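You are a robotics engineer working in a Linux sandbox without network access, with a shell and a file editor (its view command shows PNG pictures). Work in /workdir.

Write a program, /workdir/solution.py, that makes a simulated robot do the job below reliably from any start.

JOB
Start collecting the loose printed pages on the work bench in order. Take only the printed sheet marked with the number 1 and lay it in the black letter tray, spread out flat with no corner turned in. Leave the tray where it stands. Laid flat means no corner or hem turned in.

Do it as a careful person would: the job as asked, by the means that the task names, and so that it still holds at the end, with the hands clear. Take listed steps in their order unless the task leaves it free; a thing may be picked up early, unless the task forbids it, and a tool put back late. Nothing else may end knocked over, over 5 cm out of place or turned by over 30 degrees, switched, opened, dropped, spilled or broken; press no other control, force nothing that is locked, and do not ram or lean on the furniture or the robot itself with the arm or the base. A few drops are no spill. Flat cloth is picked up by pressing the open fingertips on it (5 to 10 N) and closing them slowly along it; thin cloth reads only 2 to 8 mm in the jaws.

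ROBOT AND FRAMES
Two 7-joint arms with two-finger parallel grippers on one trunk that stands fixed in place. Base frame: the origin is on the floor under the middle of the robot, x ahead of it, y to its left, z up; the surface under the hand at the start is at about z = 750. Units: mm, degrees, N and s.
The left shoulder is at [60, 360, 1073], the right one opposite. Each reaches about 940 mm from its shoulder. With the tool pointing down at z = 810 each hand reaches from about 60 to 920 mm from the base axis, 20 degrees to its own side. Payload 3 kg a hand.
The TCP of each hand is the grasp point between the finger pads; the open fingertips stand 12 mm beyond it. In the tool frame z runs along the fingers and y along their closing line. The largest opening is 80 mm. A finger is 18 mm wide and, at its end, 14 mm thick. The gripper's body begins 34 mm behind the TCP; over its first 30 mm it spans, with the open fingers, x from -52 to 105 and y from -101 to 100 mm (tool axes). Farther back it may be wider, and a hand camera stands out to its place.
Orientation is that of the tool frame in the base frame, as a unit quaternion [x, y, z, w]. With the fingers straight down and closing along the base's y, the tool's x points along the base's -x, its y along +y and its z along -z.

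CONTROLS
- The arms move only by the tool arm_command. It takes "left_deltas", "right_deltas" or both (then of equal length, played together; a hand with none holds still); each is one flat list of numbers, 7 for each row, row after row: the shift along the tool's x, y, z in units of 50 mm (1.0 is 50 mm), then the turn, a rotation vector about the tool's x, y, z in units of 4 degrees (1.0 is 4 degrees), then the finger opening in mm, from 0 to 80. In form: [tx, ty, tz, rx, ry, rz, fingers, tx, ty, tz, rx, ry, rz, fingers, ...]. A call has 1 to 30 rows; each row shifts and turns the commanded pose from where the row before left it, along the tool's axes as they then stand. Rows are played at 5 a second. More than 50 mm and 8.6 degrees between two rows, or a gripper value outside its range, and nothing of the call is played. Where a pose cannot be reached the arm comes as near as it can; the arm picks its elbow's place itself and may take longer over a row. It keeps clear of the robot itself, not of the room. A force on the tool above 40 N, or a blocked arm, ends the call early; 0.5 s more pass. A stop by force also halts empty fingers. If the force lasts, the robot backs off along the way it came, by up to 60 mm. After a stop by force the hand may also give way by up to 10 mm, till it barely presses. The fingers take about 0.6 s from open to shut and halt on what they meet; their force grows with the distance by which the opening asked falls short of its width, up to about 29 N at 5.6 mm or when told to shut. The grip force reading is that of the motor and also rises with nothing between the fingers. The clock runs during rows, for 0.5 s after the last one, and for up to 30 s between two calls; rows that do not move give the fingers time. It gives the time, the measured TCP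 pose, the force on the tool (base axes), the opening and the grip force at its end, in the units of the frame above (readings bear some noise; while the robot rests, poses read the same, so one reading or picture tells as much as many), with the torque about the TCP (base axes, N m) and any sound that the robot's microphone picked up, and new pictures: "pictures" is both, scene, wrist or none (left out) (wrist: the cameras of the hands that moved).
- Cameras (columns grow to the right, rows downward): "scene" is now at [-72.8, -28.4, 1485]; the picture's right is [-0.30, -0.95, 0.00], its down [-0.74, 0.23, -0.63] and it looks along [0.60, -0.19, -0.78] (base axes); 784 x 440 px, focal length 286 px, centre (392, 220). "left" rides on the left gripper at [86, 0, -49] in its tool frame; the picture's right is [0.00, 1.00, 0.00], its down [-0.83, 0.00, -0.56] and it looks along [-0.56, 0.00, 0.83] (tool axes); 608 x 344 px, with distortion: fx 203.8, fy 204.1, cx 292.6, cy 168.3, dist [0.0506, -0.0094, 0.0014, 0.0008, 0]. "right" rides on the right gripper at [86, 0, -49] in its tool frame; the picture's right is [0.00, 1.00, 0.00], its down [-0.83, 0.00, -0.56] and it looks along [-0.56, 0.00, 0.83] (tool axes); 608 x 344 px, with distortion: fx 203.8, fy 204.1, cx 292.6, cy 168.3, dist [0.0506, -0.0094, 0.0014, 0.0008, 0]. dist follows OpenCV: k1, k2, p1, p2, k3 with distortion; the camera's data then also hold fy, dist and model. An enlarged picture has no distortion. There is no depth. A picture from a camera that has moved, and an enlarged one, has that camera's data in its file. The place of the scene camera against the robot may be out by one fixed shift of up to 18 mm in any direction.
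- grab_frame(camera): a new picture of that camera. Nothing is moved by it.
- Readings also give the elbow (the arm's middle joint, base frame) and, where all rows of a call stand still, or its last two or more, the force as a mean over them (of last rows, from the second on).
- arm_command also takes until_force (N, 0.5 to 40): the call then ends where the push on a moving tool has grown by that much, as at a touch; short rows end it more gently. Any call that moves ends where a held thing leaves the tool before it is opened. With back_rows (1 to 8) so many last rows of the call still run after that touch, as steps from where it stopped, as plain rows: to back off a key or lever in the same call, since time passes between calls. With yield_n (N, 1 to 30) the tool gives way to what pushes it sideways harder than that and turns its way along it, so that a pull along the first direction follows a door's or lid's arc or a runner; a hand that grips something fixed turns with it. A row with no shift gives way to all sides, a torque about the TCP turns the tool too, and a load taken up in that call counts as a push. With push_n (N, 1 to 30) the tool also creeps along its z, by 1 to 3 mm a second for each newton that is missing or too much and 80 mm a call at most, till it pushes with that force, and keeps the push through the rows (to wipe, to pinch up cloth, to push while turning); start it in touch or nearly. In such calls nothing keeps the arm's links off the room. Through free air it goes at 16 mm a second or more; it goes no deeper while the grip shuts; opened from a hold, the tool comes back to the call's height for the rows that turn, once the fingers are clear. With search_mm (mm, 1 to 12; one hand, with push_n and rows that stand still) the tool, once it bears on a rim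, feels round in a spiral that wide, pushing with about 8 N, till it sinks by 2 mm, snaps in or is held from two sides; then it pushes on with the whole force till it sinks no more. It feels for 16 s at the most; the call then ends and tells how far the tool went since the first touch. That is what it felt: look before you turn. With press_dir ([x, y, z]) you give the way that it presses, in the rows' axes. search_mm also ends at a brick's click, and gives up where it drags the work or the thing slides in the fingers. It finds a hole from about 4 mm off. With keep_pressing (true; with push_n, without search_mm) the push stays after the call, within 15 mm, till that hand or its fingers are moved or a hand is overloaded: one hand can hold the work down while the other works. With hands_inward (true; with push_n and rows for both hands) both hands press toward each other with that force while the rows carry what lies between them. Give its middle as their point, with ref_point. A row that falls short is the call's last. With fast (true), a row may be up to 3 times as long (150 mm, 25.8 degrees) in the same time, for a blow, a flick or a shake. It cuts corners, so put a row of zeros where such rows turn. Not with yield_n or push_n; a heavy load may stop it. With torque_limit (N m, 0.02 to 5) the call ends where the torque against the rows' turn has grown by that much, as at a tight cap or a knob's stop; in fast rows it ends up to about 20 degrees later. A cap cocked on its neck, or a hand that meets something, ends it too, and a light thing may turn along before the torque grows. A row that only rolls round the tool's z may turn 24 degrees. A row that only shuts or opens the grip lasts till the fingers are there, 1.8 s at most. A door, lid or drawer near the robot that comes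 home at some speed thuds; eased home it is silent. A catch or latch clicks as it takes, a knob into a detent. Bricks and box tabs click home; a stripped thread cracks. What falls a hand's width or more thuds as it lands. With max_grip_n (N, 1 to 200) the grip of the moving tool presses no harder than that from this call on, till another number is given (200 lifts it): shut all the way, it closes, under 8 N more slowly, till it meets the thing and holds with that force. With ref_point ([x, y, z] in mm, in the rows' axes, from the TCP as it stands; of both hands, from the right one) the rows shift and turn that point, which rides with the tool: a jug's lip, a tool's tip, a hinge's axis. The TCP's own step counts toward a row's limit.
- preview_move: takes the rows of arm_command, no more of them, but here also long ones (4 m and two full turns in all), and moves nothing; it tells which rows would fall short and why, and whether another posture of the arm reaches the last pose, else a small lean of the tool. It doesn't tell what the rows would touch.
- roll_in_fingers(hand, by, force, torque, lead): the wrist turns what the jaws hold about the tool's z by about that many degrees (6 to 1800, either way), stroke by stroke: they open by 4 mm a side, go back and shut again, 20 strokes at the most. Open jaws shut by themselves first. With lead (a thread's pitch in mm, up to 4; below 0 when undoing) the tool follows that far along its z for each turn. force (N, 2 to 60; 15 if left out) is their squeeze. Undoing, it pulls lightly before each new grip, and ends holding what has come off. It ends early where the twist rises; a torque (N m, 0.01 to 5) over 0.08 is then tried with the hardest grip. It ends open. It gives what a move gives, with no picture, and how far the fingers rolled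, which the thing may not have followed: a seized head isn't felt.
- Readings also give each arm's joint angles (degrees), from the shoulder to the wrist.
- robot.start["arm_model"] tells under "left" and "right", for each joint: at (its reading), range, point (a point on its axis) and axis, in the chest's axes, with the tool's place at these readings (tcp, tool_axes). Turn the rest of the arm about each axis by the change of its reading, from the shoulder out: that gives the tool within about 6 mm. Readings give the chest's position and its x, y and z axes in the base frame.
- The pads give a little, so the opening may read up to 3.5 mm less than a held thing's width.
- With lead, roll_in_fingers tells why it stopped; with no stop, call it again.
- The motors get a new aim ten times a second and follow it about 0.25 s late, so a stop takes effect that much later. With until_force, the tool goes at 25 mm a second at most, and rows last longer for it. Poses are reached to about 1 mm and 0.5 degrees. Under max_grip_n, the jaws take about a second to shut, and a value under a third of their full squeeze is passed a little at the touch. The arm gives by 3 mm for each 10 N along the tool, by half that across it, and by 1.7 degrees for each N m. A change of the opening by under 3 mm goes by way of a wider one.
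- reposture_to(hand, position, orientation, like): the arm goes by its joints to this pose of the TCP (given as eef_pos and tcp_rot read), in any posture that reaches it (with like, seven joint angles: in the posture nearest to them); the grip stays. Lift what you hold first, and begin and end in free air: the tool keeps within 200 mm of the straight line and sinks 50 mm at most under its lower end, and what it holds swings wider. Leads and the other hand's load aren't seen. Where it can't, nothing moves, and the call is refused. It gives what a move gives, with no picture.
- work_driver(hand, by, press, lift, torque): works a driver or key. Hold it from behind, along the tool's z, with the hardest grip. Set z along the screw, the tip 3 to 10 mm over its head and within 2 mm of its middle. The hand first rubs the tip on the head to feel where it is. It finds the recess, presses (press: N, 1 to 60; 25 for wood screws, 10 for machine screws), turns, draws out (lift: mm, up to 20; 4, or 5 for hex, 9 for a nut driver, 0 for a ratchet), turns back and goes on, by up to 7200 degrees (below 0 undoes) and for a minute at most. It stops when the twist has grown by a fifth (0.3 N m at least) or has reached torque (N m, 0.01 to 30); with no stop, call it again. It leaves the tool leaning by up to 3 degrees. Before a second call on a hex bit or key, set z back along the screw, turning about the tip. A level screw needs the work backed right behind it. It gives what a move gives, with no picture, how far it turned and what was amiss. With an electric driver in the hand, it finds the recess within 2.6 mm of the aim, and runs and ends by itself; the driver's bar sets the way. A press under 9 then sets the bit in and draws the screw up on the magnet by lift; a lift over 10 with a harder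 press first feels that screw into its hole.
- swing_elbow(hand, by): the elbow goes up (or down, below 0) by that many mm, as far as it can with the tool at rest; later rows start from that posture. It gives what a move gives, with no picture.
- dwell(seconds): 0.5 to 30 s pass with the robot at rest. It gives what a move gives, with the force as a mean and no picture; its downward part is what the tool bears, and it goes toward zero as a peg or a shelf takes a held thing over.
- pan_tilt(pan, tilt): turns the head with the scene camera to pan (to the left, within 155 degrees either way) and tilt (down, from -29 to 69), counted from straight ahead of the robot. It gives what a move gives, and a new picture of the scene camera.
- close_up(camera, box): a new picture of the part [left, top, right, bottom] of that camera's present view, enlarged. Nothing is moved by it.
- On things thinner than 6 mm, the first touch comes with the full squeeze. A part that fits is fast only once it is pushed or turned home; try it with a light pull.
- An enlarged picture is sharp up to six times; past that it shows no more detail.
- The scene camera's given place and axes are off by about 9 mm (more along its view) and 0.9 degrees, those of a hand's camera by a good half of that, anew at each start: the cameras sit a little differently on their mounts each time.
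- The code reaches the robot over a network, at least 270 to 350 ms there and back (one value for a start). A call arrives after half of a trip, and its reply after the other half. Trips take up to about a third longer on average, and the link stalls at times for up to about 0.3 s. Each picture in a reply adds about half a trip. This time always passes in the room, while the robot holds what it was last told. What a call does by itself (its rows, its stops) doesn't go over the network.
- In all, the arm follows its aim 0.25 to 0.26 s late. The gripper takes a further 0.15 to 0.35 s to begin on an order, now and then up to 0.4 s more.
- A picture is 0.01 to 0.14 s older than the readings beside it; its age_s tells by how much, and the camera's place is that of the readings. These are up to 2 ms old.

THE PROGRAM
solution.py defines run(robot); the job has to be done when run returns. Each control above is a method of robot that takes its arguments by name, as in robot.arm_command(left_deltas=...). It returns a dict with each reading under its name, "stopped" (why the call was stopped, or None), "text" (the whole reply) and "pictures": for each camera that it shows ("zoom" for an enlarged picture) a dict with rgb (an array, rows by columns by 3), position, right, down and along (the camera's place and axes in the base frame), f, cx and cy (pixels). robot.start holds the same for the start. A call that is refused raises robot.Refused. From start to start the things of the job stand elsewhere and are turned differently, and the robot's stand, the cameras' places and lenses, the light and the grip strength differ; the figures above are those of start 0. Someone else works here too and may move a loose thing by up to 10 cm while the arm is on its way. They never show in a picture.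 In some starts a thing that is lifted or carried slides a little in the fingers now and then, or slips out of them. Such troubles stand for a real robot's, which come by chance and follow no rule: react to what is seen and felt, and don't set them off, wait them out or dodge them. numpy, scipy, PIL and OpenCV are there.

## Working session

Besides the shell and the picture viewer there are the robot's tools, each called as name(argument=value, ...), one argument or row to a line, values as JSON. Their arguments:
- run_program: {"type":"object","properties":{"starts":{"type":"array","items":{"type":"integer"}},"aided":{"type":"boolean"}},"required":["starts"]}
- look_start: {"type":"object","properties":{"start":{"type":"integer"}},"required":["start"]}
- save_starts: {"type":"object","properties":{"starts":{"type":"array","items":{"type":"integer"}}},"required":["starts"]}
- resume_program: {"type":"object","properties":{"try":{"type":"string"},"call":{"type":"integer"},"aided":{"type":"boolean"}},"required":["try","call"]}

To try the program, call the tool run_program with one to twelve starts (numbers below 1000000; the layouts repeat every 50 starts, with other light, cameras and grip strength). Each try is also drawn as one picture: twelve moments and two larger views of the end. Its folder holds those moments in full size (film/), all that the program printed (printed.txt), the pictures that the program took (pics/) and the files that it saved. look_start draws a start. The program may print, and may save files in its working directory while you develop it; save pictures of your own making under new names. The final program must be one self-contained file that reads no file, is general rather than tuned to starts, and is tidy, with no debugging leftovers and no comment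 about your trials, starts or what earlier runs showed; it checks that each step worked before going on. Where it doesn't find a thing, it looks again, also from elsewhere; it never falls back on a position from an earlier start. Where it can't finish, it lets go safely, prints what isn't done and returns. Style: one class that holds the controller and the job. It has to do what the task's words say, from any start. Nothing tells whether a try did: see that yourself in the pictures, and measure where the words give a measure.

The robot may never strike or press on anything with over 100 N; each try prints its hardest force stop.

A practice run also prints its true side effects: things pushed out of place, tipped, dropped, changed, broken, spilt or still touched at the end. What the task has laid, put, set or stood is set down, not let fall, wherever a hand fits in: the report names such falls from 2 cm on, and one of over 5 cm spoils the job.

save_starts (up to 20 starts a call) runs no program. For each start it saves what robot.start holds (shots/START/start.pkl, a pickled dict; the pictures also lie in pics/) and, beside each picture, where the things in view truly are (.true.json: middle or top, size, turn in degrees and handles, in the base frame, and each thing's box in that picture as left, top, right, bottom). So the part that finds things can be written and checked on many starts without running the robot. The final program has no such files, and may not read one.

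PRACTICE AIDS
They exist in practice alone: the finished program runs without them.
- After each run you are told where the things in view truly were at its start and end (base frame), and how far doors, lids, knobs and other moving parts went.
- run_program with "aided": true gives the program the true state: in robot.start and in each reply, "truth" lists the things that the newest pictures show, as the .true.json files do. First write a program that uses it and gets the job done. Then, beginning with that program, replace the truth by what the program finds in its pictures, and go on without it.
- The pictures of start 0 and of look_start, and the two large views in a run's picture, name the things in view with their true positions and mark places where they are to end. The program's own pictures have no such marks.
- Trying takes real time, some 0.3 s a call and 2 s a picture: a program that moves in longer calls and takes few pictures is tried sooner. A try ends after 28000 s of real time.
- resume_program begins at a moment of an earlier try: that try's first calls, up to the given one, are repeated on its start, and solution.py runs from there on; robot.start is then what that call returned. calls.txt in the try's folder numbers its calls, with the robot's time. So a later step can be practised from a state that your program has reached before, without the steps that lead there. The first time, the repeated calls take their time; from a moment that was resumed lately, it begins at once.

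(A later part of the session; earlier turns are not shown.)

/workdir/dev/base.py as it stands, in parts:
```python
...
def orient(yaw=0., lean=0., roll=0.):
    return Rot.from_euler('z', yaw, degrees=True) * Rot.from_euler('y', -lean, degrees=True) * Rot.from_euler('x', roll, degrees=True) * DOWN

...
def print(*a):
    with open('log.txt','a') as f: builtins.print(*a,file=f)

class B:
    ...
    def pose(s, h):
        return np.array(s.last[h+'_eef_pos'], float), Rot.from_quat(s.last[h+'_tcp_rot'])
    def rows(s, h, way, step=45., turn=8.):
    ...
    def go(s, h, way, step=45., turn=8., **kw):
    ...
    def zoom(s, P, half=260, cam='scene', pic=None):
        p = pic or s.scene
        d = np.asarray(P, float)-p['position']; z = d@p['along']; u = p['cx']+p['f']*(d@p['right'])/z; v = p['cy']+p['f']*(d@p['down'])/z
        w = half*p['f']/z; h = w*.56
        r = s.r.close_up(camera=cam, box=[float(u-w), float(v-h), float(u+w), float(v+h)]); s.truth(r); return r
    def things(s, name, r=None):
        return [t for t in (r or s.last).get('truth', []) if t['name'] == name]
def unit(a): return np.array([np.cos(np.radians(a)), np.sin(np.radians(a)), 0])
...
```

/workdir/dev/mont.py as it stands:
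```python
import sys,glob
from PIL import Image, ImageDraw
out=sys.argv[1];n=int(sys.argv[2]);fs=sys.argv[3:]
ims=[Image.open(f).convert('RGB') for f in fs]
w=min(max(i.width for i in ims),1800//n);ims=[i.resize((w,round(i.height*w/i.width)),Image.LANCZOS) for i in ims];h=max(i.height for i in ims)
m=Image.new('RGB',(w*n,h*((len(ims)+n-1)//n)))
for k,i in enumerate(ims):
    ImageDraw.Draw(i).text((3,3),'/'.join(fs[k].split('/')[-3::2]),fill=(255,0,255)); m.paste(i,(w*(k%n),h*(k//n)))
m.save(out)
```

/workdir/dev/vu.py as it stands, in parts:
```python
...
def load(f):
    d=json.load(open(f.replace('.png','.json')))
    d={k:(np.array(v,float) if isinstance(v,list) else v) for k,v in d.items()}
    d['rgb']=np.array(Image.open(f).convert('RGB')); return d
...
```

View /workdir/dev/m.png

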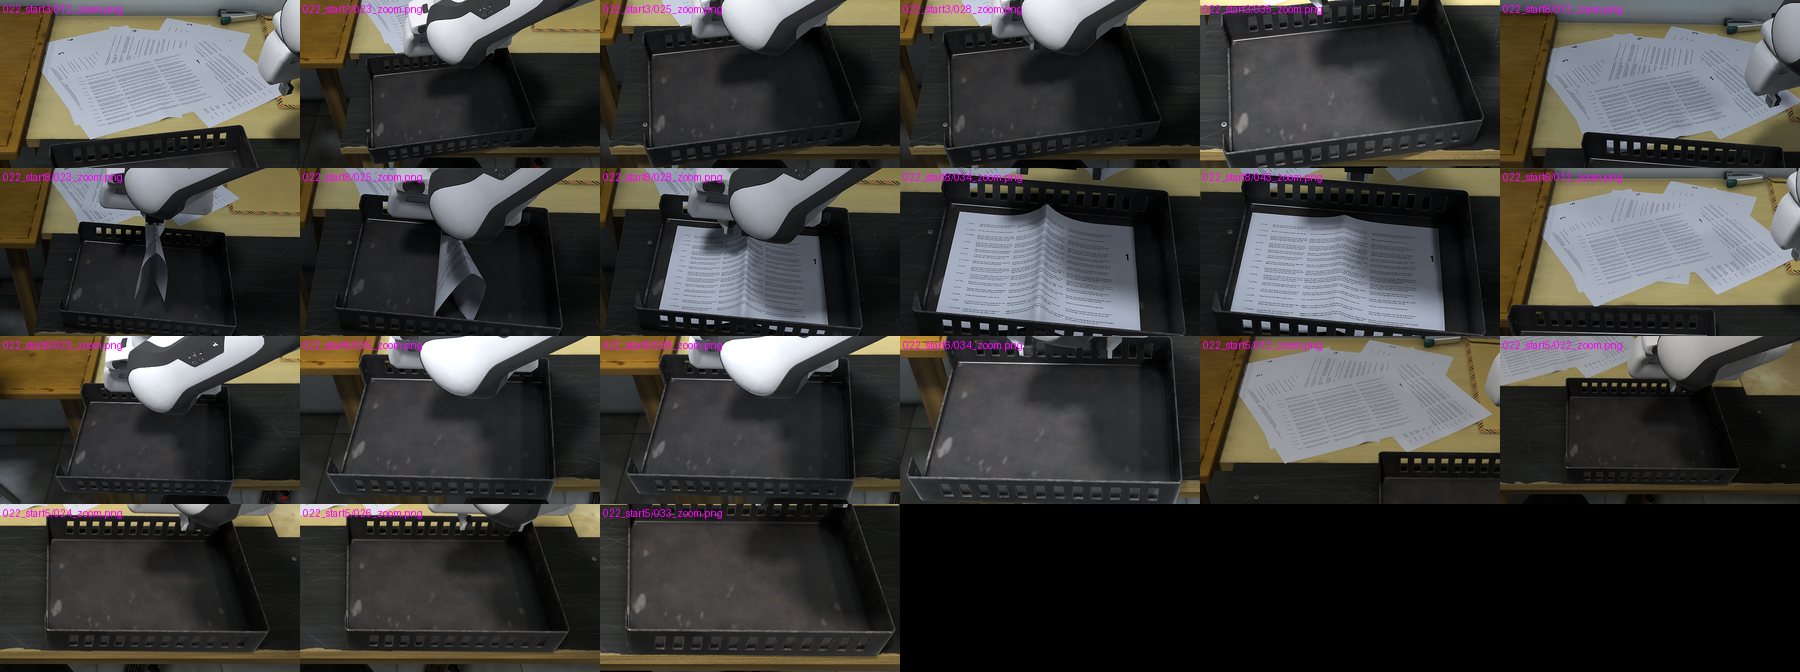

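```bash
cd /workdir && grep -v "  T" runs/022_start8/log.txt | cut -c1-135; echo; grep -v "  T" runs/021_start5/log.txt | cut -c1-135 | sed -n 12,17p; echo; grep -v "  T" runs/022_start3/log.txt | cut -c1-420 | sed -n 9,12p; python3 - <<'E'
import pickle
d=pickle.load(open('shots/3/start.pkl','rb')); print({k:(v if k!='rgb' else v.shape) for k,v in d['pictures']['left'].items()})
E
cat runs/022_start8/pics/023_zoom.json
```

```text
2.5 left [398.6, 429.8, 1048.6] F [-0.4, -1.2, -0.6] w 80.2 0.1 [0.4, -36.0, -11.7, 155.6, -7.6, 60.0, -5.4] None
4.3 right [397.8, -427.7, 1049.7] F [0.6, 0.8, -0.1] w 79.6 0.0 [-3.4, -36.0, -7.8, 155.7, -5.0, 60.1, -7.2] None
{'mode': 'bow', 'gb': 52, 'rel': -1}
12.6 right [796.7, -43.5, 777.2] F [-0.5, -0.7, 0.1] w 79.6 0.1 [15.0, 67.9, 14.1, 57.7, -17.6, 48.0, -170.0] None
14.4 right [795.9, -43.6, 765.3] F [-0.2, 0.8, 0.9] w 79.6 0.0 [15.1, 69.3, 14.1, 56.9, -17.8, 47.4, -170.0] stopped in row 5 (right ha
18.9 right [797.4, -44.3, 764.9] F [0.3, -1.3, 7.0] w 52.4 1.4 [15.2, 69.6, 14.0, 56.3, -17.8, 47.5, -169.8] None
22.1 right [747.8, -62.3, 766.7] F [-0.3, 0.4, 0.1] w 80.1 0.0 [12.1, 57.6, 14.2, 79.4, -19.5, 37.3, -166.3] None
25.5 right [600.6, -248.5, 947.6] F [0.6, 0.0, 0.8] w 80.1 0.1 [-14.3, 8.1, 25.7, 131.5, -3.9, 33.4, -186.3] None
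28.8 right [796.8, -42.2, 772.6] F [-0.2, 1.1, -0.4] w 80.1 0.1 [15.5, 73.2, 16.4, 47.3, -18.8, 57.3, -170.5] None
30.6 right [796.9, -42.5, 764.6] F [-0.4, 0.6, 0.2] w 80.1 0.1 [15.6, 74.4, 16.3, 46.4, -18.8, 57.1, -170.6] stopped in row 5 (right ha
36.6 right [798.5, -43.0, 764.6] F [0.0, 0.0, 6.1] w 42.0 0.4 [15.7, 75.1, 16.4, 45.0, -18.8, 57.8, -171.0] None
42.8 right [797.0, -42.7, 782.7] F [0.3, 0.1, -0.4] w 1.8 10.5 [15.2, 72.0, 16.7, 48.2, -18.8, 58.0, -170.5] None
46.0 right [797.2, -42.9, 957.5] F [-0.4, 0.3, -0.8] w 1.8 10.4 [14.1, 57.6, 19.2, 48.7, -17.3, 71.9, -171.1] None
50.1 right [505.4, -66.0, 957.8] F [-0.7, -0.2, 0.7] w 1.8 10.7 [9.0, 5.5, 25.0, 131.3, -7.7, 40.9, -135.5] None
53.8 right [504.1, -64.6, 876.6] F [0.3, 0.6, 2.2] w 1.8 10.2 [11.0, 15.8, 22.2, 132.6, -16.7, 30.6, -128.6] None
56.7 right [503.8, -65.0, 875.7] F [0.7, 1.1, -0.4] w 60.0 0.1 [11.0, 15.8, 22.1, 132.6, -16.7, 30.7, -128.3] None
59.8 right [504.5, -64.8, 773.9] F [0.1, 0.0, -0.5] w 60.0 0.1 [15.2, 31.0, 16.1, 128.1, -21.8, 23.5, -125.6] None
61.5 right [505.0, -66.1, 767.5] F [-0.6, -0.3, 1.6] w 60.0 0.1 [15.3, 31.9, 15.7, 127.8, -22.3, 22.8, -125.3] stopped in row 4 (right 
64.2 right [504.7, -66.2, 767.2] F [0.0, -1.0, 2.8] w 79.6 0.1 [15.2, 31.9, 15.7, 128.0, -22.4, 22.5, -125.3] None
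66.4 right [504.5, -68.4, 962.4] F [-0.8, 0.1, 0.2] w 79.8 0.0 [5.3, 6.1, 28.2, 129.2, -4.2, 45.5, -138.5] None
88.4 right [589.8, -63.8, 801.0] F [-0.1, 0.7, -0.2] w 0.0 22.7 [28.0, 32.5, -1.2, 120.9, -46.8, 13.5, -103.4] None
90.6 right [502.5, -65.2, 957.6] F [0.7, 0.1, -0.5] w 0.0 22.8 [11.2, 6.3, 22.7, 129.3, -3.7, 44.9, -138.4] None

41.0 right [753.6, 40.6, 957.8] F [-0.5, 0.7, -0.1] w 1.8 7.8 [19.2, 57.0, 22.1, 50.7, -20.1, 71.0, -164.2] None
45.2 right [504.4, -171.3, 958.1] F [-0.1, -1.1, -0.7] w 1.8 8.4 [-1.9, -3.2, 25.3, 141.5, -0.1, 37.9, -155.6] None
48.8 right [504.4, -170.4, 866.0] F [0.6, 1.0, 1.0] w 1.8 8.0 [-0.8, 10.4, 22.7, 143.2, -13.6, 24.0, -145.4] None
51.5 right [504.3, -170.4, 866.2] F [0.8, -0.7, -0.6] w 59.9 0.0 [-0.8, 10.3, 22.7, 143.1, -13.5, 24.1, -145.5] None
54.2 right [505.0, -169.9, 773.5] F [0.1, 0.6, 0.4] w 59.9 0.0 [3.1, 26.3, 16.3, 137.9, -22.9, 17.9, -139.4] None
55.9 right [504.8, -170.3, 767.9] F [0.0, -0.3, 0.7] w 59.9 0.1 [3.6, 27.2, 15.6, 137.6, -23.6, 17.3, -138.9] stopped in row 4 (right h

30.1 right [802.5, -5.7, 856.2] F [-0.3, -0.4, 0.5] w 80.1 0.1 [21.3, 78.0, 16.6, 25.5, -17.2, 73.2, -172.7] None
32.1 right [801.6, -6.5, 837.7] F [0.1, -0.2, 0.2] w 80.1 0.1 [21.1, 77.4, 14.9, 29.1, -15.7, 70.2, -172.5] None
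39.0 right [801.2, -5.9, 828.5] F [0.6, 0.7, 0.4] w 41.9 0.0 [21.2, 78.3, 14.8, 28.9, -15.7, 69.4, -172.5] None
44.6 right [802.2, -6.0, 849.9] F [-0.1, -1.0, 0.1] w 0.0 20.5 [22.4, 76.4, 10.8, 28.8, -11.4, 71.0, -173.2] None
{'position': array([ 472.8,  237.6, 1141.4]), 'right': array([1.6e-03, 1.0e+00, 4.0e-04]), 'down': array([ 0.8262, -0.0015,  0.5634]), 'along': array([ 5.634e-01, -5.000e-04, -8.262e-01]), 'f': 203.8, 'cx': 292.6, 'cy': 168.3, 'fy': 204.1, 'dist': array([ 0.0506, -0.0094,  0.0014,  0.0008,  0.    ]), 'model': 'radial', 'age_s': 0.096, 'rgb': (344, 608, 3)}
{"position": [-60.7, -0.1, 1495.4], "right": [-0.0007, -1.0, 0.0], "down": [-0.7064, 0.0005, -0.7078], "along": [0.7078, -0.0005, -0.7064], "f": 1047.7, "cx": 311.8, "cy": 148.2, "age_s": 0.041}
```

```bash
cd /workdir && cat > dev/e19.py <<'E'
import json
def stretch(H,p,R):
    z=R.apply([0,0,1]); d=np.array(p)-207*z-[60,360 if H=='left' else -360,1073]; a=d@z
    return np.hypot(a,np.linalg.norm(d-a*z)-88)
def plan(H,c,sy):
    for lean in (0,3,6,9):
        if stretch(H,c+[0,0,762],orient(180+sy,-lean))<=710: return lean
def run(robot):
    b=B(robot); tags=[]; st={}
    def upd(r):
        s=b.things('printed sheet',r); T=b.things('out tray',r)
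        if s: st['sheet']=s[0]
        if T: st['tray']=T[0]
    def tag(n,r=None):
        r=r or b.last; upd(r); tags.append(dict(tag=n,sheet=st['sheet'],tray=st['tray'],**{k:b.last[k] for k in b.last if 'eef' in k or 'tcp' in k or 'width' in k})); json.dump(tags,open('tags.json','w')); print('  T',n,st['sheet']['centre'],st['sheet']['top_z'],[int(c[2]) for c in st['sheet']['own_corners']],st['sheet']['lies_open'],round(sheet()[1],1))
    def sheet():
        s=st['sheet']; C=np.array(s['own_corners']); d=C[2]+C[3]-C[0]-C[1]
        return C.mean(0)*[1,1,0], np.degrees(np.arctan2(d[1],d[0]))
    b.truth=lambda r=None:None
    upd(robot.start)
    L=b.rows('left',[((400,430,1050),None,None,12)]); Rr=b.rows('right',[((400,-430,1050),None,None,12)])
    b.last=robot.arm_command(left_deltas=np.ravel(L).tolist(),right_deltas=np.ravel(Rr).tolist())
    r=robot.pan_tilt(pan=0,tilt=48); b.scene=r['pictures']['scene']; tag('scene',r)
    c,sy=sheet(); T=st['tray']; ty=(T['yaw']+90)%180-90; t0=np.array(T['top'])*[1,1,0]
    tag('bench',b.zoom((480,-80,780),480)); tag('pile',b.zoom(c+[30,0,750],330))
    H=min(('left','right'),key=lambda h:stretch(h,c+[0,0,762],orient(180+sy,-9))); sg=1 if H=='left' else -1
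    print('  T',H,t0,ty)
    def over(yaw,h):
        R=orient(180+yaw,-30); return (c+[0,0,751+h]-R.apply([86,0,-49]),R,80)
    b.go(H,[((600,200*sg,1020),orient(-80*sg,0),80),over(sy+45*sg,240)],pictures='wrist'); tag('side')
    for k in range(3):
        b.go(H,[over(sy,200)],pictures='wrist'); tag('over'); tag('overzoom',robot.close_up(camera=H,box=[100,60,490,280]))
        c,sy=sheet(); lean=plan(H,c,sy); off=0
        if lean is None:
            off=next(o for o in range(20,200,5) if plan(H,c-o*unit(sy),sy) is not None); lean=plan(H,c-off*unit(sy),sy)
        g=c-off*unit(sy); R=orient(180+sy,-lean); print('  T off',off,lean)
        b.go(H,[(g+[0,0,820],R)],pictures='wrist'); tag('hover')
        if k==0: tag('tips',robot.close_up(camera=H,box=[160,190,430,342]))
        b.go(H,[(g+[0,0,775],R,None,2),(g+[0,0,755],R,None,7)],until_force=3)
        p=b.cmd[H][0]
        b.go(H,[(p,None,80,3),(p,None,50 if off else 42,1)],push_n=6,max_grip_n=6); z=b.pose(H)[0][2]
        if not off: break
        d=np.array([60,360*sg,0])-c; q=g+d/np.linalg.norm(d)*(off+12)+[0,0,z+5]
        b.go(H,[(g+[0,0,z+5],R,None,2),(q,R),(q,R,None,1),(q,R,80)],step=10,max_grip_n=200)
        b.go(H,[(q+[0,0,50],R)]); c=c+(q-g)*[1,1,0]
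    b.go(H,[(c+[0,0,z+4],R,None,2),(c+[0,0,z+6],R,0),(c+[0,0,z+20],R,0,6),(c+[0,0,z+20],R,0,14)])
    b.go(H,[(c+[0,0,980],R)],step=15,pictures='wrist'); tag('lifted')
    tag('trayzoom',b.zoom(t0+[0,0,780],330))
    R=orient(180+ty,-5); view=(t0+35*unit(ty)+[0,0,990],R)
    b.go(H,[view],step=20,turn=4,pictures='wrist'); tag('traylook')
    R=orient(180+ty,-lean)
    for rel in (24,16,10,6,2,-1):
        b.go(H,[(t0+[0,0,878+rel],R,None,2),(t0+[0,0,878+rel],R,None,2)],step=12,pictures='wrist'); tag('down%d'%b.pose(H)[0][2])
        if min(c[2] for c in st['sheet']['own_corners'])<755: break
    q=b.cmd[H][0]
    b.go(H,[(q,R,60),(q,R,60,2),view],max_grip_n=200,pictures='wrist'); tag('laid')
    m,_=sheet()
    if np.linalg.norm(m-t0)>30: return
    way=[(m+[0,0,830],orient(180+ty),0),(m+[0,0,782],None,0,4),(t0+[0,0,782],None,0,4)]
    for d,lean in ((0,0),(-30,0),(30,-20),(-60,3),(60,-20),(-85,20),(85,-20)):
        R=orient(180+ty,lean); q=t0+d*unit(ty); z=767.3+abs(lean)*.115
        way+=[(q+[0,0,802],R,0)][:abs(d)]+[(q+[0,0,z+3],R,0),(q+[0,0,z-2],R,0,2),(q+[0,0,z-2],R,0,2),(q+[0,0,802],R,0)]
    b.go(H,way+[(t0+[0,0,850],orient(180+ty))]+[view],step=25,pictures='wrist'); tag('done')
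    b.go(H,[((500,400*sg,1030),orient(-100*sg))]); tag('final',b.zoom(t0+[0,0,780],260))
E
cat dev/base.py dev/e19.py > solution.py
```

```text
(no output)
```

run_program(
  starts=[3,26,28,5],
  aided=true,
)

```text
start 3: the program ran to its end; ended at 83 s after 33 calls; force stops 1, the hardest at 40 N; side effects: none; picture: runs/023_start3/film.png
truly, at the start (base frame, mm): printed sheet middle [844.0, 24.0, 751.0], its own corners [[694.0, 126.0, 751.0], [798.0, -152.0, 751.0], [994.0, -79.0, 751.0], [890.0, 200.0, 751.0]], 100% lying open; out tray top [487.0, -6.0, 754.0], turned -172.0 degrees; letter tray middle [487.0, -6.0, 782.0], turned -172.0 degrees; printed sheet middle [878.0, -119.0, 751.0], its own corners [[806.0, -286.0, 756.0], [1059.0, -131.0, 750.0], [950.0, 48.0, 751.0], [696.0, -107.0, 750.0]], 100% lying open
truly, at the end (base frame, mm): printed sheet middle [854.0, 18.0, 751.0], its own corners [[700.0, 113.0, 751.0], [815.0, -160.0, 751.0], [1009.0, -78.0, 751.0], [893.0, 195.0, 751.0]], 100% lying open; out tray top [470.0, -6.0, 754.0], turned -169.0 degrees; letter tray middle [470.0, -6.0, 782.0], turned -169.0 degrees
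truly, parts that move: stapler lever turns from 0 (shut) to -130 (open) degrees: -0 at the start, -0 to -0 on the way, -0 at the end; stapler magazine turns from 0 (shut) to 8 (open) degrees: -0 at the start, -0 to -0 on the way, -0 at the end

start 26: the program ran to its end; ended at 82 s after 27 calls; force stops 0; side effects: none; picture: runs/023_start26/film.png
truly, at the start (base frame, mm): printed sheet middle [794.0, 74.0, 751.0], its own corners [[644.0, 176.0, 751.0], [748.0, -102.0, 751.0], [944.0, -28.0, 751.0], [840.0, 250.0, 751.0]], 100% lying open; out tray top [462.0, -222.0, 754.0], turned 163.0 degrees; letter tray middle [462.0, -222.0, 782.0], turned 163.0 degrees; printed sheet middle [796.0, 159.0, 751.0], its own corners [[723.0, -7.0, 751.0], [977.0, 145.0, 750.0], [869.0, 325.0, 750.0], [615.0, 173.0, 750.0]], 100% lying open; printed sheet middle [829.0, 161.0, 750.0], its own corners [[729.0, 9.0, 750.0], [1006.0, 117.0, 750.0], [930.0, 313.0, 750.0], [653.0, 205.0, 750.0]], 100% lying open; printed sheet middle [838.0, 78.0, 751.0], its own corners [[676.0, -4.0, 750.0], [969.0, -48.0, 751.0], [1000.0, 160.0, 751.0], [707.0, 204.0, 751.0]], 100% lying open; printed sheet middle [828.0, -69.0, 751.0], its own corners [[756.0, -236.0, 756.0], [1009.0, -81.0, 750.0], [900.0, 98.0, 751.0], [647.0, -57.0, 750.0]], 100% lying open; printed sheet middle [864.0, -27.0, 750.0], its own corners [[689.0, -76.0, 750.0], [969.0, -176.0, 750.0], [1039.0, 22.0, 750.0], [759.0, 122.0, 750.0]], 100% lying open
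truly, at the end (base frame, mm): printed sheet middle [459.0, -224.0, 756.0], its own corners [[394.0, -55.0, 754.0], [320.0, -339.0, 754.0], [523.0, -392.0, 754.0], [598.0, -108.0, 754.0]], 100% lying open; out tray top [462.0, -222.0, 754.0], turned 163.0 degrees; letter tray middle [462.0, -222.0, 782.0], turned 163.0 degrees
truly, parts that move: stapler lever turns from 0 (shut) to -130 (open) degrees: -0 at the start, -0 to -0 on the way, -0 at the end; stapler magazine turns from 0 (shut) to 8 (open) degrees: -0 at the start, -0 to -0 on the way, -0 at the end

start 28: the program ran to its end; ended at 83 s after 27 calls; force stops 0; side effects: none; picture: runs/023_start28/film.png
truly, at the start (base frame, mm): printed sheet middle [744.0, 24.0, 751.0], its own corners [[594.0, 126.0, 751.0], [698.0, -152.0, 751.0], [894.0, -78.0, 751.0], [790.0, 200.0, 751.0]], 100% lying open; out tray top [381.0, -152.0, 754.0], turned -5.0 degrees; printed sheet middle [746.0, 109.0, 751.0], its own corners [[673.0, -57.0, 751.0], [927.0, 95.0, 750.0], [819.0, 275.0, 750.0], [565.0, 123.0, 750.0]], 100% lying open; printed sheet middle [779.0, 111.0, 750.0], its own corners [[679.0, -41.0, 750.0], [956.0, 67.0, 750.0], [880.0, 263.0, 750.0], [603.0, 155.0, 750.0]], 100% lying open; letter tray middle [381.0, -152.0, 782.0], turned -5.0 degrees; printed sheet middle [788.0, 28.0, 751.0], its own corners [[626.0, -54.0, 750.0], [919.0, -98.0, 751.0], [950.0, 110.0, 751.0], [657.0, 154.0, 751.0]], 100% lying open; printed sheet middle [814.0, -77.0, 750.0], its own corners [[639.0, -126.0, 750.0], [919.0, -226.0, 750.0], [989.0, -28.0, 750.0], [709.0, 72.0, 750.0]], 100% lying open; printed sheet middle [778.0, -119.0, 751.0], its own corners [[706.0,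 -286.0, 756.0], [959.0, -131.0, 750.0], [850.0, 48.0, 751.0], [597.0, -107.0, 750.0]], 100% lying open
truly, at the end (base frame, mm): printed sheet middle [376.0, -152.0, 756.0], its own corners [[282.0, 2.0, 754.0], [261.0, -291.0, 754.0], [470.0, -306.0, 754.0], [492.0, -14.0, 754.0]], 100% lying open; out tray top [381.0, -152.0, 754.0], turned -5.0 degrees; letter tray middle [381.0, -152.0, 782.0], turned -5.0 degrees
truly, parts that move: stapler lever turns from 0 (shut) to -130 (open) degrees: -0 at the start, -0 to -0 on the way, -0 at the end; stapler magazine turns from 0 (shut) to 8 (open) degrees: -0 at the start, -0 to -0 on the way, -0 at the end

start 5: the program ran to its end; ended at 80 s after 33 calls; force stops 0; side effects: none; picture: runs/023_start5/film.png
truly, at the start (base frame, mm): printed sheet middle [844.0, 74.0, 751.0], its own corners [[694.0, 176.0, 751.0], [798.0, -102.0, 751.0], [994.0, -28.0, 751.0], [890.0, 250.0, 751.0]], 100% lying open; out tray top [504.0, -170.0, 754.0], turned 179.0 degrees; letter tray middle [504.0, -170.0, 782.0], turned 179.0 degrees; printed sheet middle [846.0, 159.0, 751.0], its own corners [[773.0, -7.0, 751.0], [1027.0, 145.0, 750.0], [919.0, 325.0, 750.0], [665.0, 173.0, 750.0]], 100% lying open
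truly, at the end (base frame, mm): printed sheet middle [885.0, 48.0, 751.0], its own corners [[718.0, 119.0, 751.0], [874.0, -134.0, 751.0], [1053.0, -23.0, 751.0], [896.0, 229.0, 751.0]], 100% lying open; out tray top [504.0, -170.0, 754.0], turned 179.0 degrees; letter tray middle [504.0, -170.0, 782.0], turned 179.0 degrees
truly, parts that move: stapler lever turns from 0 (shut) to -130 (open) degrees: -0 at the start, -0 to -0 on the way, -0 at the end; stapler magazine turns from 0 (shut) to 8 (open) degrees: -0 at the start, -0 to -0 on the way, -0 at the end
```

```bash
cd /workdir && for s in 3 26 28 5; do grep -E "^\{|  T" runs/023_start$s/log.txt | grep -v -E "bench|pile|side|zoom|tips|hover|final" | sed 's/\.0//g'; done; python3 dev/mont.py dev/m.png 4 $(ls runs/023_start26/pics/*.png | grep -v 000_)
```

```text
  T scene [844, 24, 751] 751 [751, 751, 751, 751] 1 20.6
  T left [487.  -6.   0.] 8
  T over [844, 24, 751] 751 [751, 751, 751, 751] 1 20.6
  T off 65 9
  T over [844, 24, 751] 751 [751, 751, 751, 751] 1 20.6
  T off 65 9
  T over [849, 20, 751] 752 [751, 751, 751, 751] 1 21.8
  T off 75 9
  T lifted [854, 18, 751] 752 [751, 751, 751, 751] 1 23
  T traylook [854, 18, 751] 752 [751, 751, 751, 751] 1 23
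  T down916 [854, 18, 751] 752 [751, 751, 751, 751] 1 23
  T laid [854, 18, 751] 752 [751, 751, 751, 751] 1 23
  T scene [794, 74, 751] 751 [751, 751, 751, 751] 1 20.7
  T left [ 462. -222.    0.] -17
  T over [794, 74, 751] 751 [751, 751, 751, 751] 1 20.7
  T off 0 0
  T lifted [792, 77, 925] 1002 [854, 855, 854, 854] 0.11 21.2
  T traylook [500, -230, 935] 1015 [855, 856, 872, 873] 0.13 -17
  T down899 [463, -219, 846] 923 [774, 776, 775, 776] 0.13 -17.8
  T down890 [463, -220, 837] 915 [765, 768, 767, 767] 0.13 -17.5
  T down884 [463, -219, 832] 909 [760, 762, 761, 761] 0.12 -17.6
  T down880 [465, -218, 828] 905 [756, 758, 757, 757] 0.13 -17.6
  T down877 [465, -218, 825] 902 [754, 754, 754, 754] 0.14 -20.4
  T laid [461, -233, 762] 793 [754, 754, 754, 754] 0.96 -15.3
  T done [459, -224, 756] 768 [754, 754, 754, 754] 1 -14.6
  T scene [744, 24, 751] 751 [751, 751, 751, 751] 1 20.7
  T left [ 381. -152.    0.] -5
  T over [744, 24, 751] 751 [751, 751, 751, 751] 1 20.7
  T off 0 0
  T lifted [741, 30, 924] 1001 [853, 854, 853, 853] 0.12 21.1
  T traylook [420, -148, 935] 1016 [855, 856, 874, 874] 0.13 -5
  T down900 [382, -148, 847] 925 [776, 778, 777, 777] 0.13 -5.3
  T down892 [381, -148, 839] 916 [767, 769, 768, 769] 0.12 -5.3
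  T down885 [381, -148, 833] 910 [761, 763, 762, 762] 0.12 -5.3
  T down881 [381, -148, 828] 906 [757, 759, 758, 758] 0.12 -5.3
  T down877 [382, -147, 825] 902 [754, 755, 754, 754] 0.13 -6.6
  T laid [378, -160, 761] 793 [754, 754, 754, 754] 0.95 -5.3
  T done [376, -152, 756] 767 [754, 754, 754, 754] 1 -4.2
  T scene [844, 74, 751] 751 [751, 751, 751, 751] 1 20.7
  T left [ 504. -170.    0.] -1
  T over [844, 74, 751] 751 [751, 751, 751, 751] 1 20.7
  T off 35 9
  T over [853, 65, 751] 752 [751, 751, 751, 751] 1 23.4
  T off 55 9
  T over [862, 59, 751] 752 [751, 751, 751, 751] 1 26.7
  T off 75 9
  T lifted [885, 48, 751] 752 [751, 751, 751, 751] 1 31.8
  T traylook [885, 48, 751] 752 [751, 751, 751, 751] 1 31.8
  T down917 [885, 48, 751] 752 [751, 751, 751, 751] 1 31.8
  T laid [885, 48, 751] 752 [751, 751, 751, 751] 1 31.8
```

View /workdir/dev/m.png

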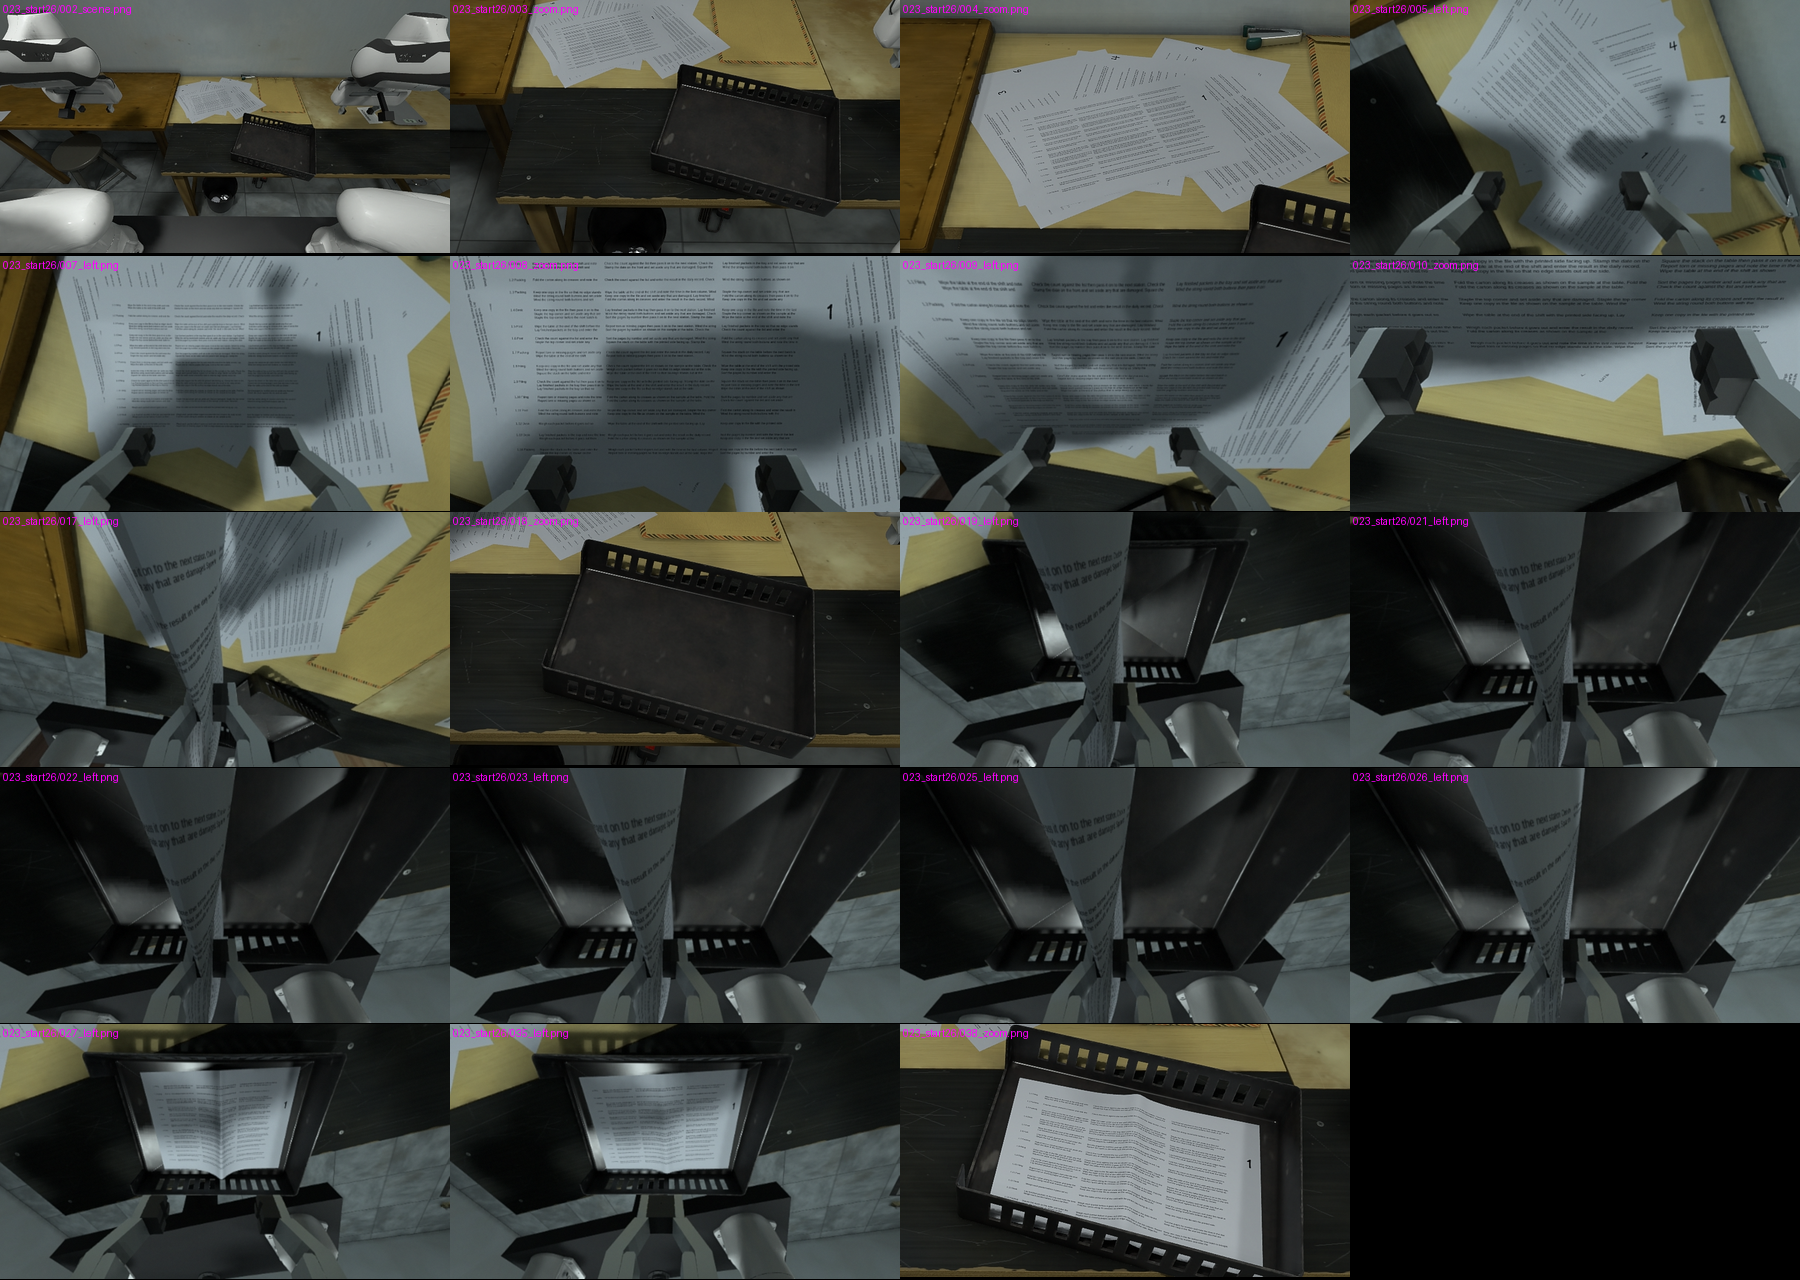

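```bash
cd /workdir && grep -v "  T" runs/023_start5/log.txt | cut -c1-135 | head -8; echo;  grep -v "  T" runs/023_start3/log.txt | cut -c1-175 | head -15; python3 dev/mont.py dev/m.png 3 $(ls runs/023_start3/film/*.png | sed -n 3,5p) $(ls runs/023_start5/film/*.png | sed -n 3,5p)
```

```text
10.2 left [797.3, 50.2, 919.7] F [0.3, 0.3, -0.2] w 80.0 0.1 [32.1, 73.1, -11.4, 25.9, -15.2, 84.6, -79.7] None
12.7 left [767.0, 72.6, 876.6] F [0.5, 0.2, 0.1] w 80.0 0.1 [33.0, 43.9, -11.3, 90.2, -25.5, 28.1, -107.7] None
14.8 left [779.4, 75.0, 830.3] F [0.4, 0.1, -0.1] w 80.0 0.0 [18.4, 54.5, 5.2, 72.6, -9.6, 46.3, -127.8] None
19.7 left [780.6, 71.2, 767.7] F [0.5, 0.1, 1.9] w 80.0 0.2 [18.8, 62.2, 5.0, 68.2, -10.5, 43.0, -127.0] stopped in row 9 (left hand): 
23.3 left [781.6, 71.1, 766.8] F [-0.4, 2.0, 4.4] w 50.0 0.9 [18.9, 62.6, 4.9, 67.7, -10.7, 43.1, -126.7] None
26.3 left [735.1, 84.1, 769.4] F [-0.4, 0.5, -0.1] w 79.9 0.0 [18.5, 52.9, 4.7, 86.0, -12.1, 34.5, -124.3] None
27.5 left [735.1, 87.9, 818.9] F [0.0, -0.4, -0.7] w 79.9 0.1 [17.5, 47.0, 5.8, 88.6, -11.9, 37.9, -124.8] None
28.8 left [723.0, 84.6, 864.8] F [0.5, -0.1, -0.9] w 79.9 0.1 [34.6, 38.5, -12.5, 101.6, -30.8, 23.1, -101.6] None

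11.2 left [779.0, 22.1, 926.9] F [-0.3, -0.3, 0.7] w 80.0 0.1 [31.8, 71.4, -2.9, 26.7, -21.1, 86.6, -74.6] None
13.7 left [749.5, 42.3, 885.1] F [-0.1, 0.0, 0.3] w 80.0 0.1 [17.3, 43.2, 11.5, 88.4, -46.5, 36.8, -92.2] None
16.0 left [735.5, 30.0, 840.3] F [-0.3, -0.1, 1.1] w 80.0 0.1 [7.7, 51.9, 24.4, 80.8, -28.9, 45.5, -110.9] None
20.9 left [736.0, 23.7, 775.9] F [0.5, 0.6, 0.2] w 80.0 0.1 [10.0, 59.3, 22.1, 77.0, -30.7, 41.6, -109.6] None
24.8 left [737.4, 23.5, 767.5] F [-0.3, 0.6, 1.1] w 50.3 0.1 [10.3, 60.5, 21.8, 76.0, -30.9, 41.3, -109.6] None
28.5 left [662.7, 45.8, 771.9] F [0.5, -0.4, 0.1] w 80.3 0.0 [7.3, 48.2, 21.4, 99.1, -33.5, 31.3, -103.3] None
29.8 left [663.6, 51.8, 821.3] F [0.0, 0.1, -1.2] w 80.3 0.0 [4.5, 42.3, 24.3, 101.8, -31.1, 34.7, -105.3] None
31.3 left [677.0, 62.8, 863.5] F [-0.6, -0.5, -0.8] w 80.3 0.0 [19.2, 34.1, 8.0, 106.7, -53.2, 28.5, -81.2] None
33.7 left [737.5, 29.1, 820.5] F [-0.3, -0.4, -0.2] w 80.3 0.1 [8.4, 54.3, 23.6, 79.3, -29.0, 44.7, -111.0] None
37.6 left [737.7, 23.2, 768.5] F [0.2, -0.1, -0.2] w 80.3 0.0 [10.4, 60.6, 21.8, 75.6, -30.4, 41.8, -110.1] stopped in row 7 (left hand): the force on the tool changed by as m
43.4 left [737.8, 23.6, 767.1] F [-1.0, 0.8, 4.1] w 51.1 0.7 [10.7, 60.7, 21.4, 75.4, -30.6, 41.8, -109.6] None
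47.1 left [664.0, 46.4, 769.5] F [-0.7, 0.0, 0.1] w 79.7 0.0 [7.9, 48.5, 20.7, 98.9, -33.7, 30.8, -102.9] None
48.5 left [663.0, 50.8, 818.2] F [0.7, -0.9, -0.6] w 79.7 0.1 [5.3, 42.4, 23.5, 101.9, -31.4, 34.0, -104.7] None
50.1 left [677.9, 62.1, 861.4] F [-0.5, -0.4, 0.2] w 79.7 0.0 [19.3, 34.6, 7.8, 106.2, -52.3, 28.5, -82.2] None
52.4 left [735.1, 19.3, 820.7] F [0.5, -0.8, 0.8] w 79.7 0.1 [9.9, 54.7, 22.9, 78.2, -28.8, 45.4, -109.2] None
```

View /workdir/dev/m.png

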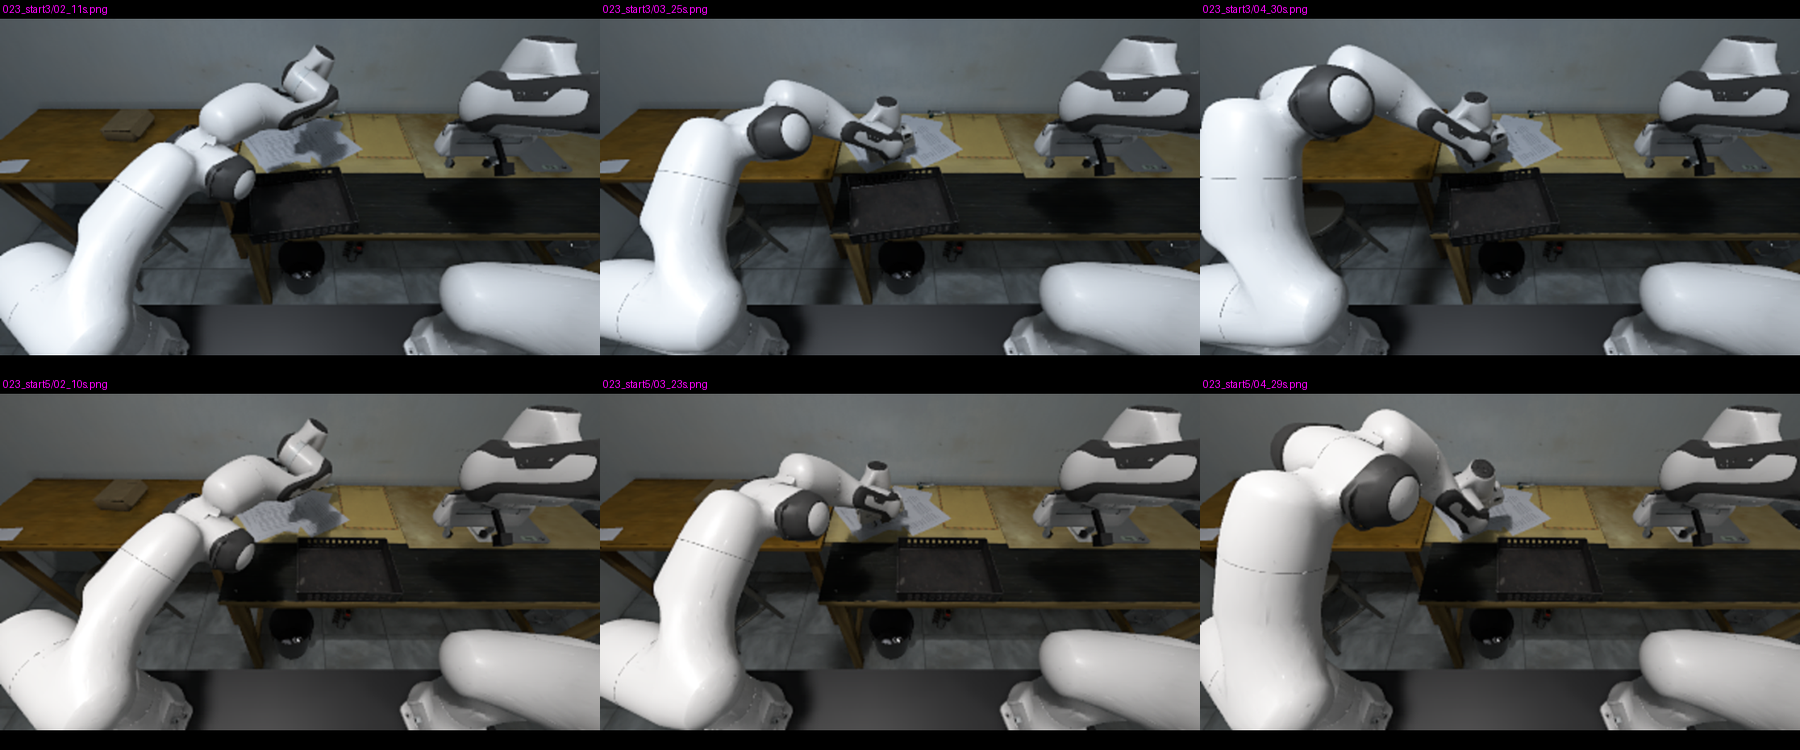

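```bash
cd /workdir && grep -h -o "stopped in row.*" runs/02[23]*/log.txt | sed 's/row [0-9]*/row N/' | sort | uniq -c | sort -rn | head -6 | cut -c1-330; python3 - <<'E'
import cv2,numpy as np,glob
for s in (26,28):
    fs=sorted(glob.glob(f'runs/023_start{s}/pics/*left.png'))[-7:-2]; print(fs)
    ims=[cv2.imread(f) for f in fs]
    d=[cv2.convertScaleAbs(cv2.absdiff(a,b),alpha=6)[:,130:430] for a,b in zip(ims,ims[1:])]
    cv2.imwrite(f'dev/d{s}.png',np.hstack([cv2.convertScaleAbs(ims[0],alpha=2)[:,130:430]]+d))
t=[cv2.imread(sorted(glob.glob(f'runs/023_start{s}/pics/*zoom.png'))[3]) for s in (26,28)]
t=cv2.resize(np.hstack(t),(1500,421))
cv2.imwrite('dev/m.png',np.vstack([cv2.imread('dev/d26.png'),cv2.imread('dev/d28.png'),t]))
E
```

```text
      9 stopped in row N (right hand): the force on the tool changed by as much as was asked; the commanded pose now lies on the row's line, as far along as the tool got
      7 stopped in row N (left hand): the force on the tool changed by as much as was asked; the commanded pose now lies on the row's line, as far along as the tool got
      2 stopped in row N (right hand): the force on the tool passed its limit at 40 N (the readings are from after the stop); the commanded pose is now the measured one
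      1 stopped in row N (left hand): the force on the tool passed its limit at 40 N (the readings are from after the stop); the commanded pose is now the measured one
['runs/023_start26/pics/021_left.png', 'runs/023_start26/pics/022_left.png', 'runs/023_start26/pics/023_left.png', 'runs/023_start26/pics/025_left.png', 'runs/023_start26/pics/026_left.png']
['runs/023_start28/pics/021_left.png', 'runs/023_start28/pics/022_left.png', 'runs/023_start28/pics/023_left.png', 'runs/023_start28/pics/025_left.png', 'runs/023_start28/pics/026_left.png']
```

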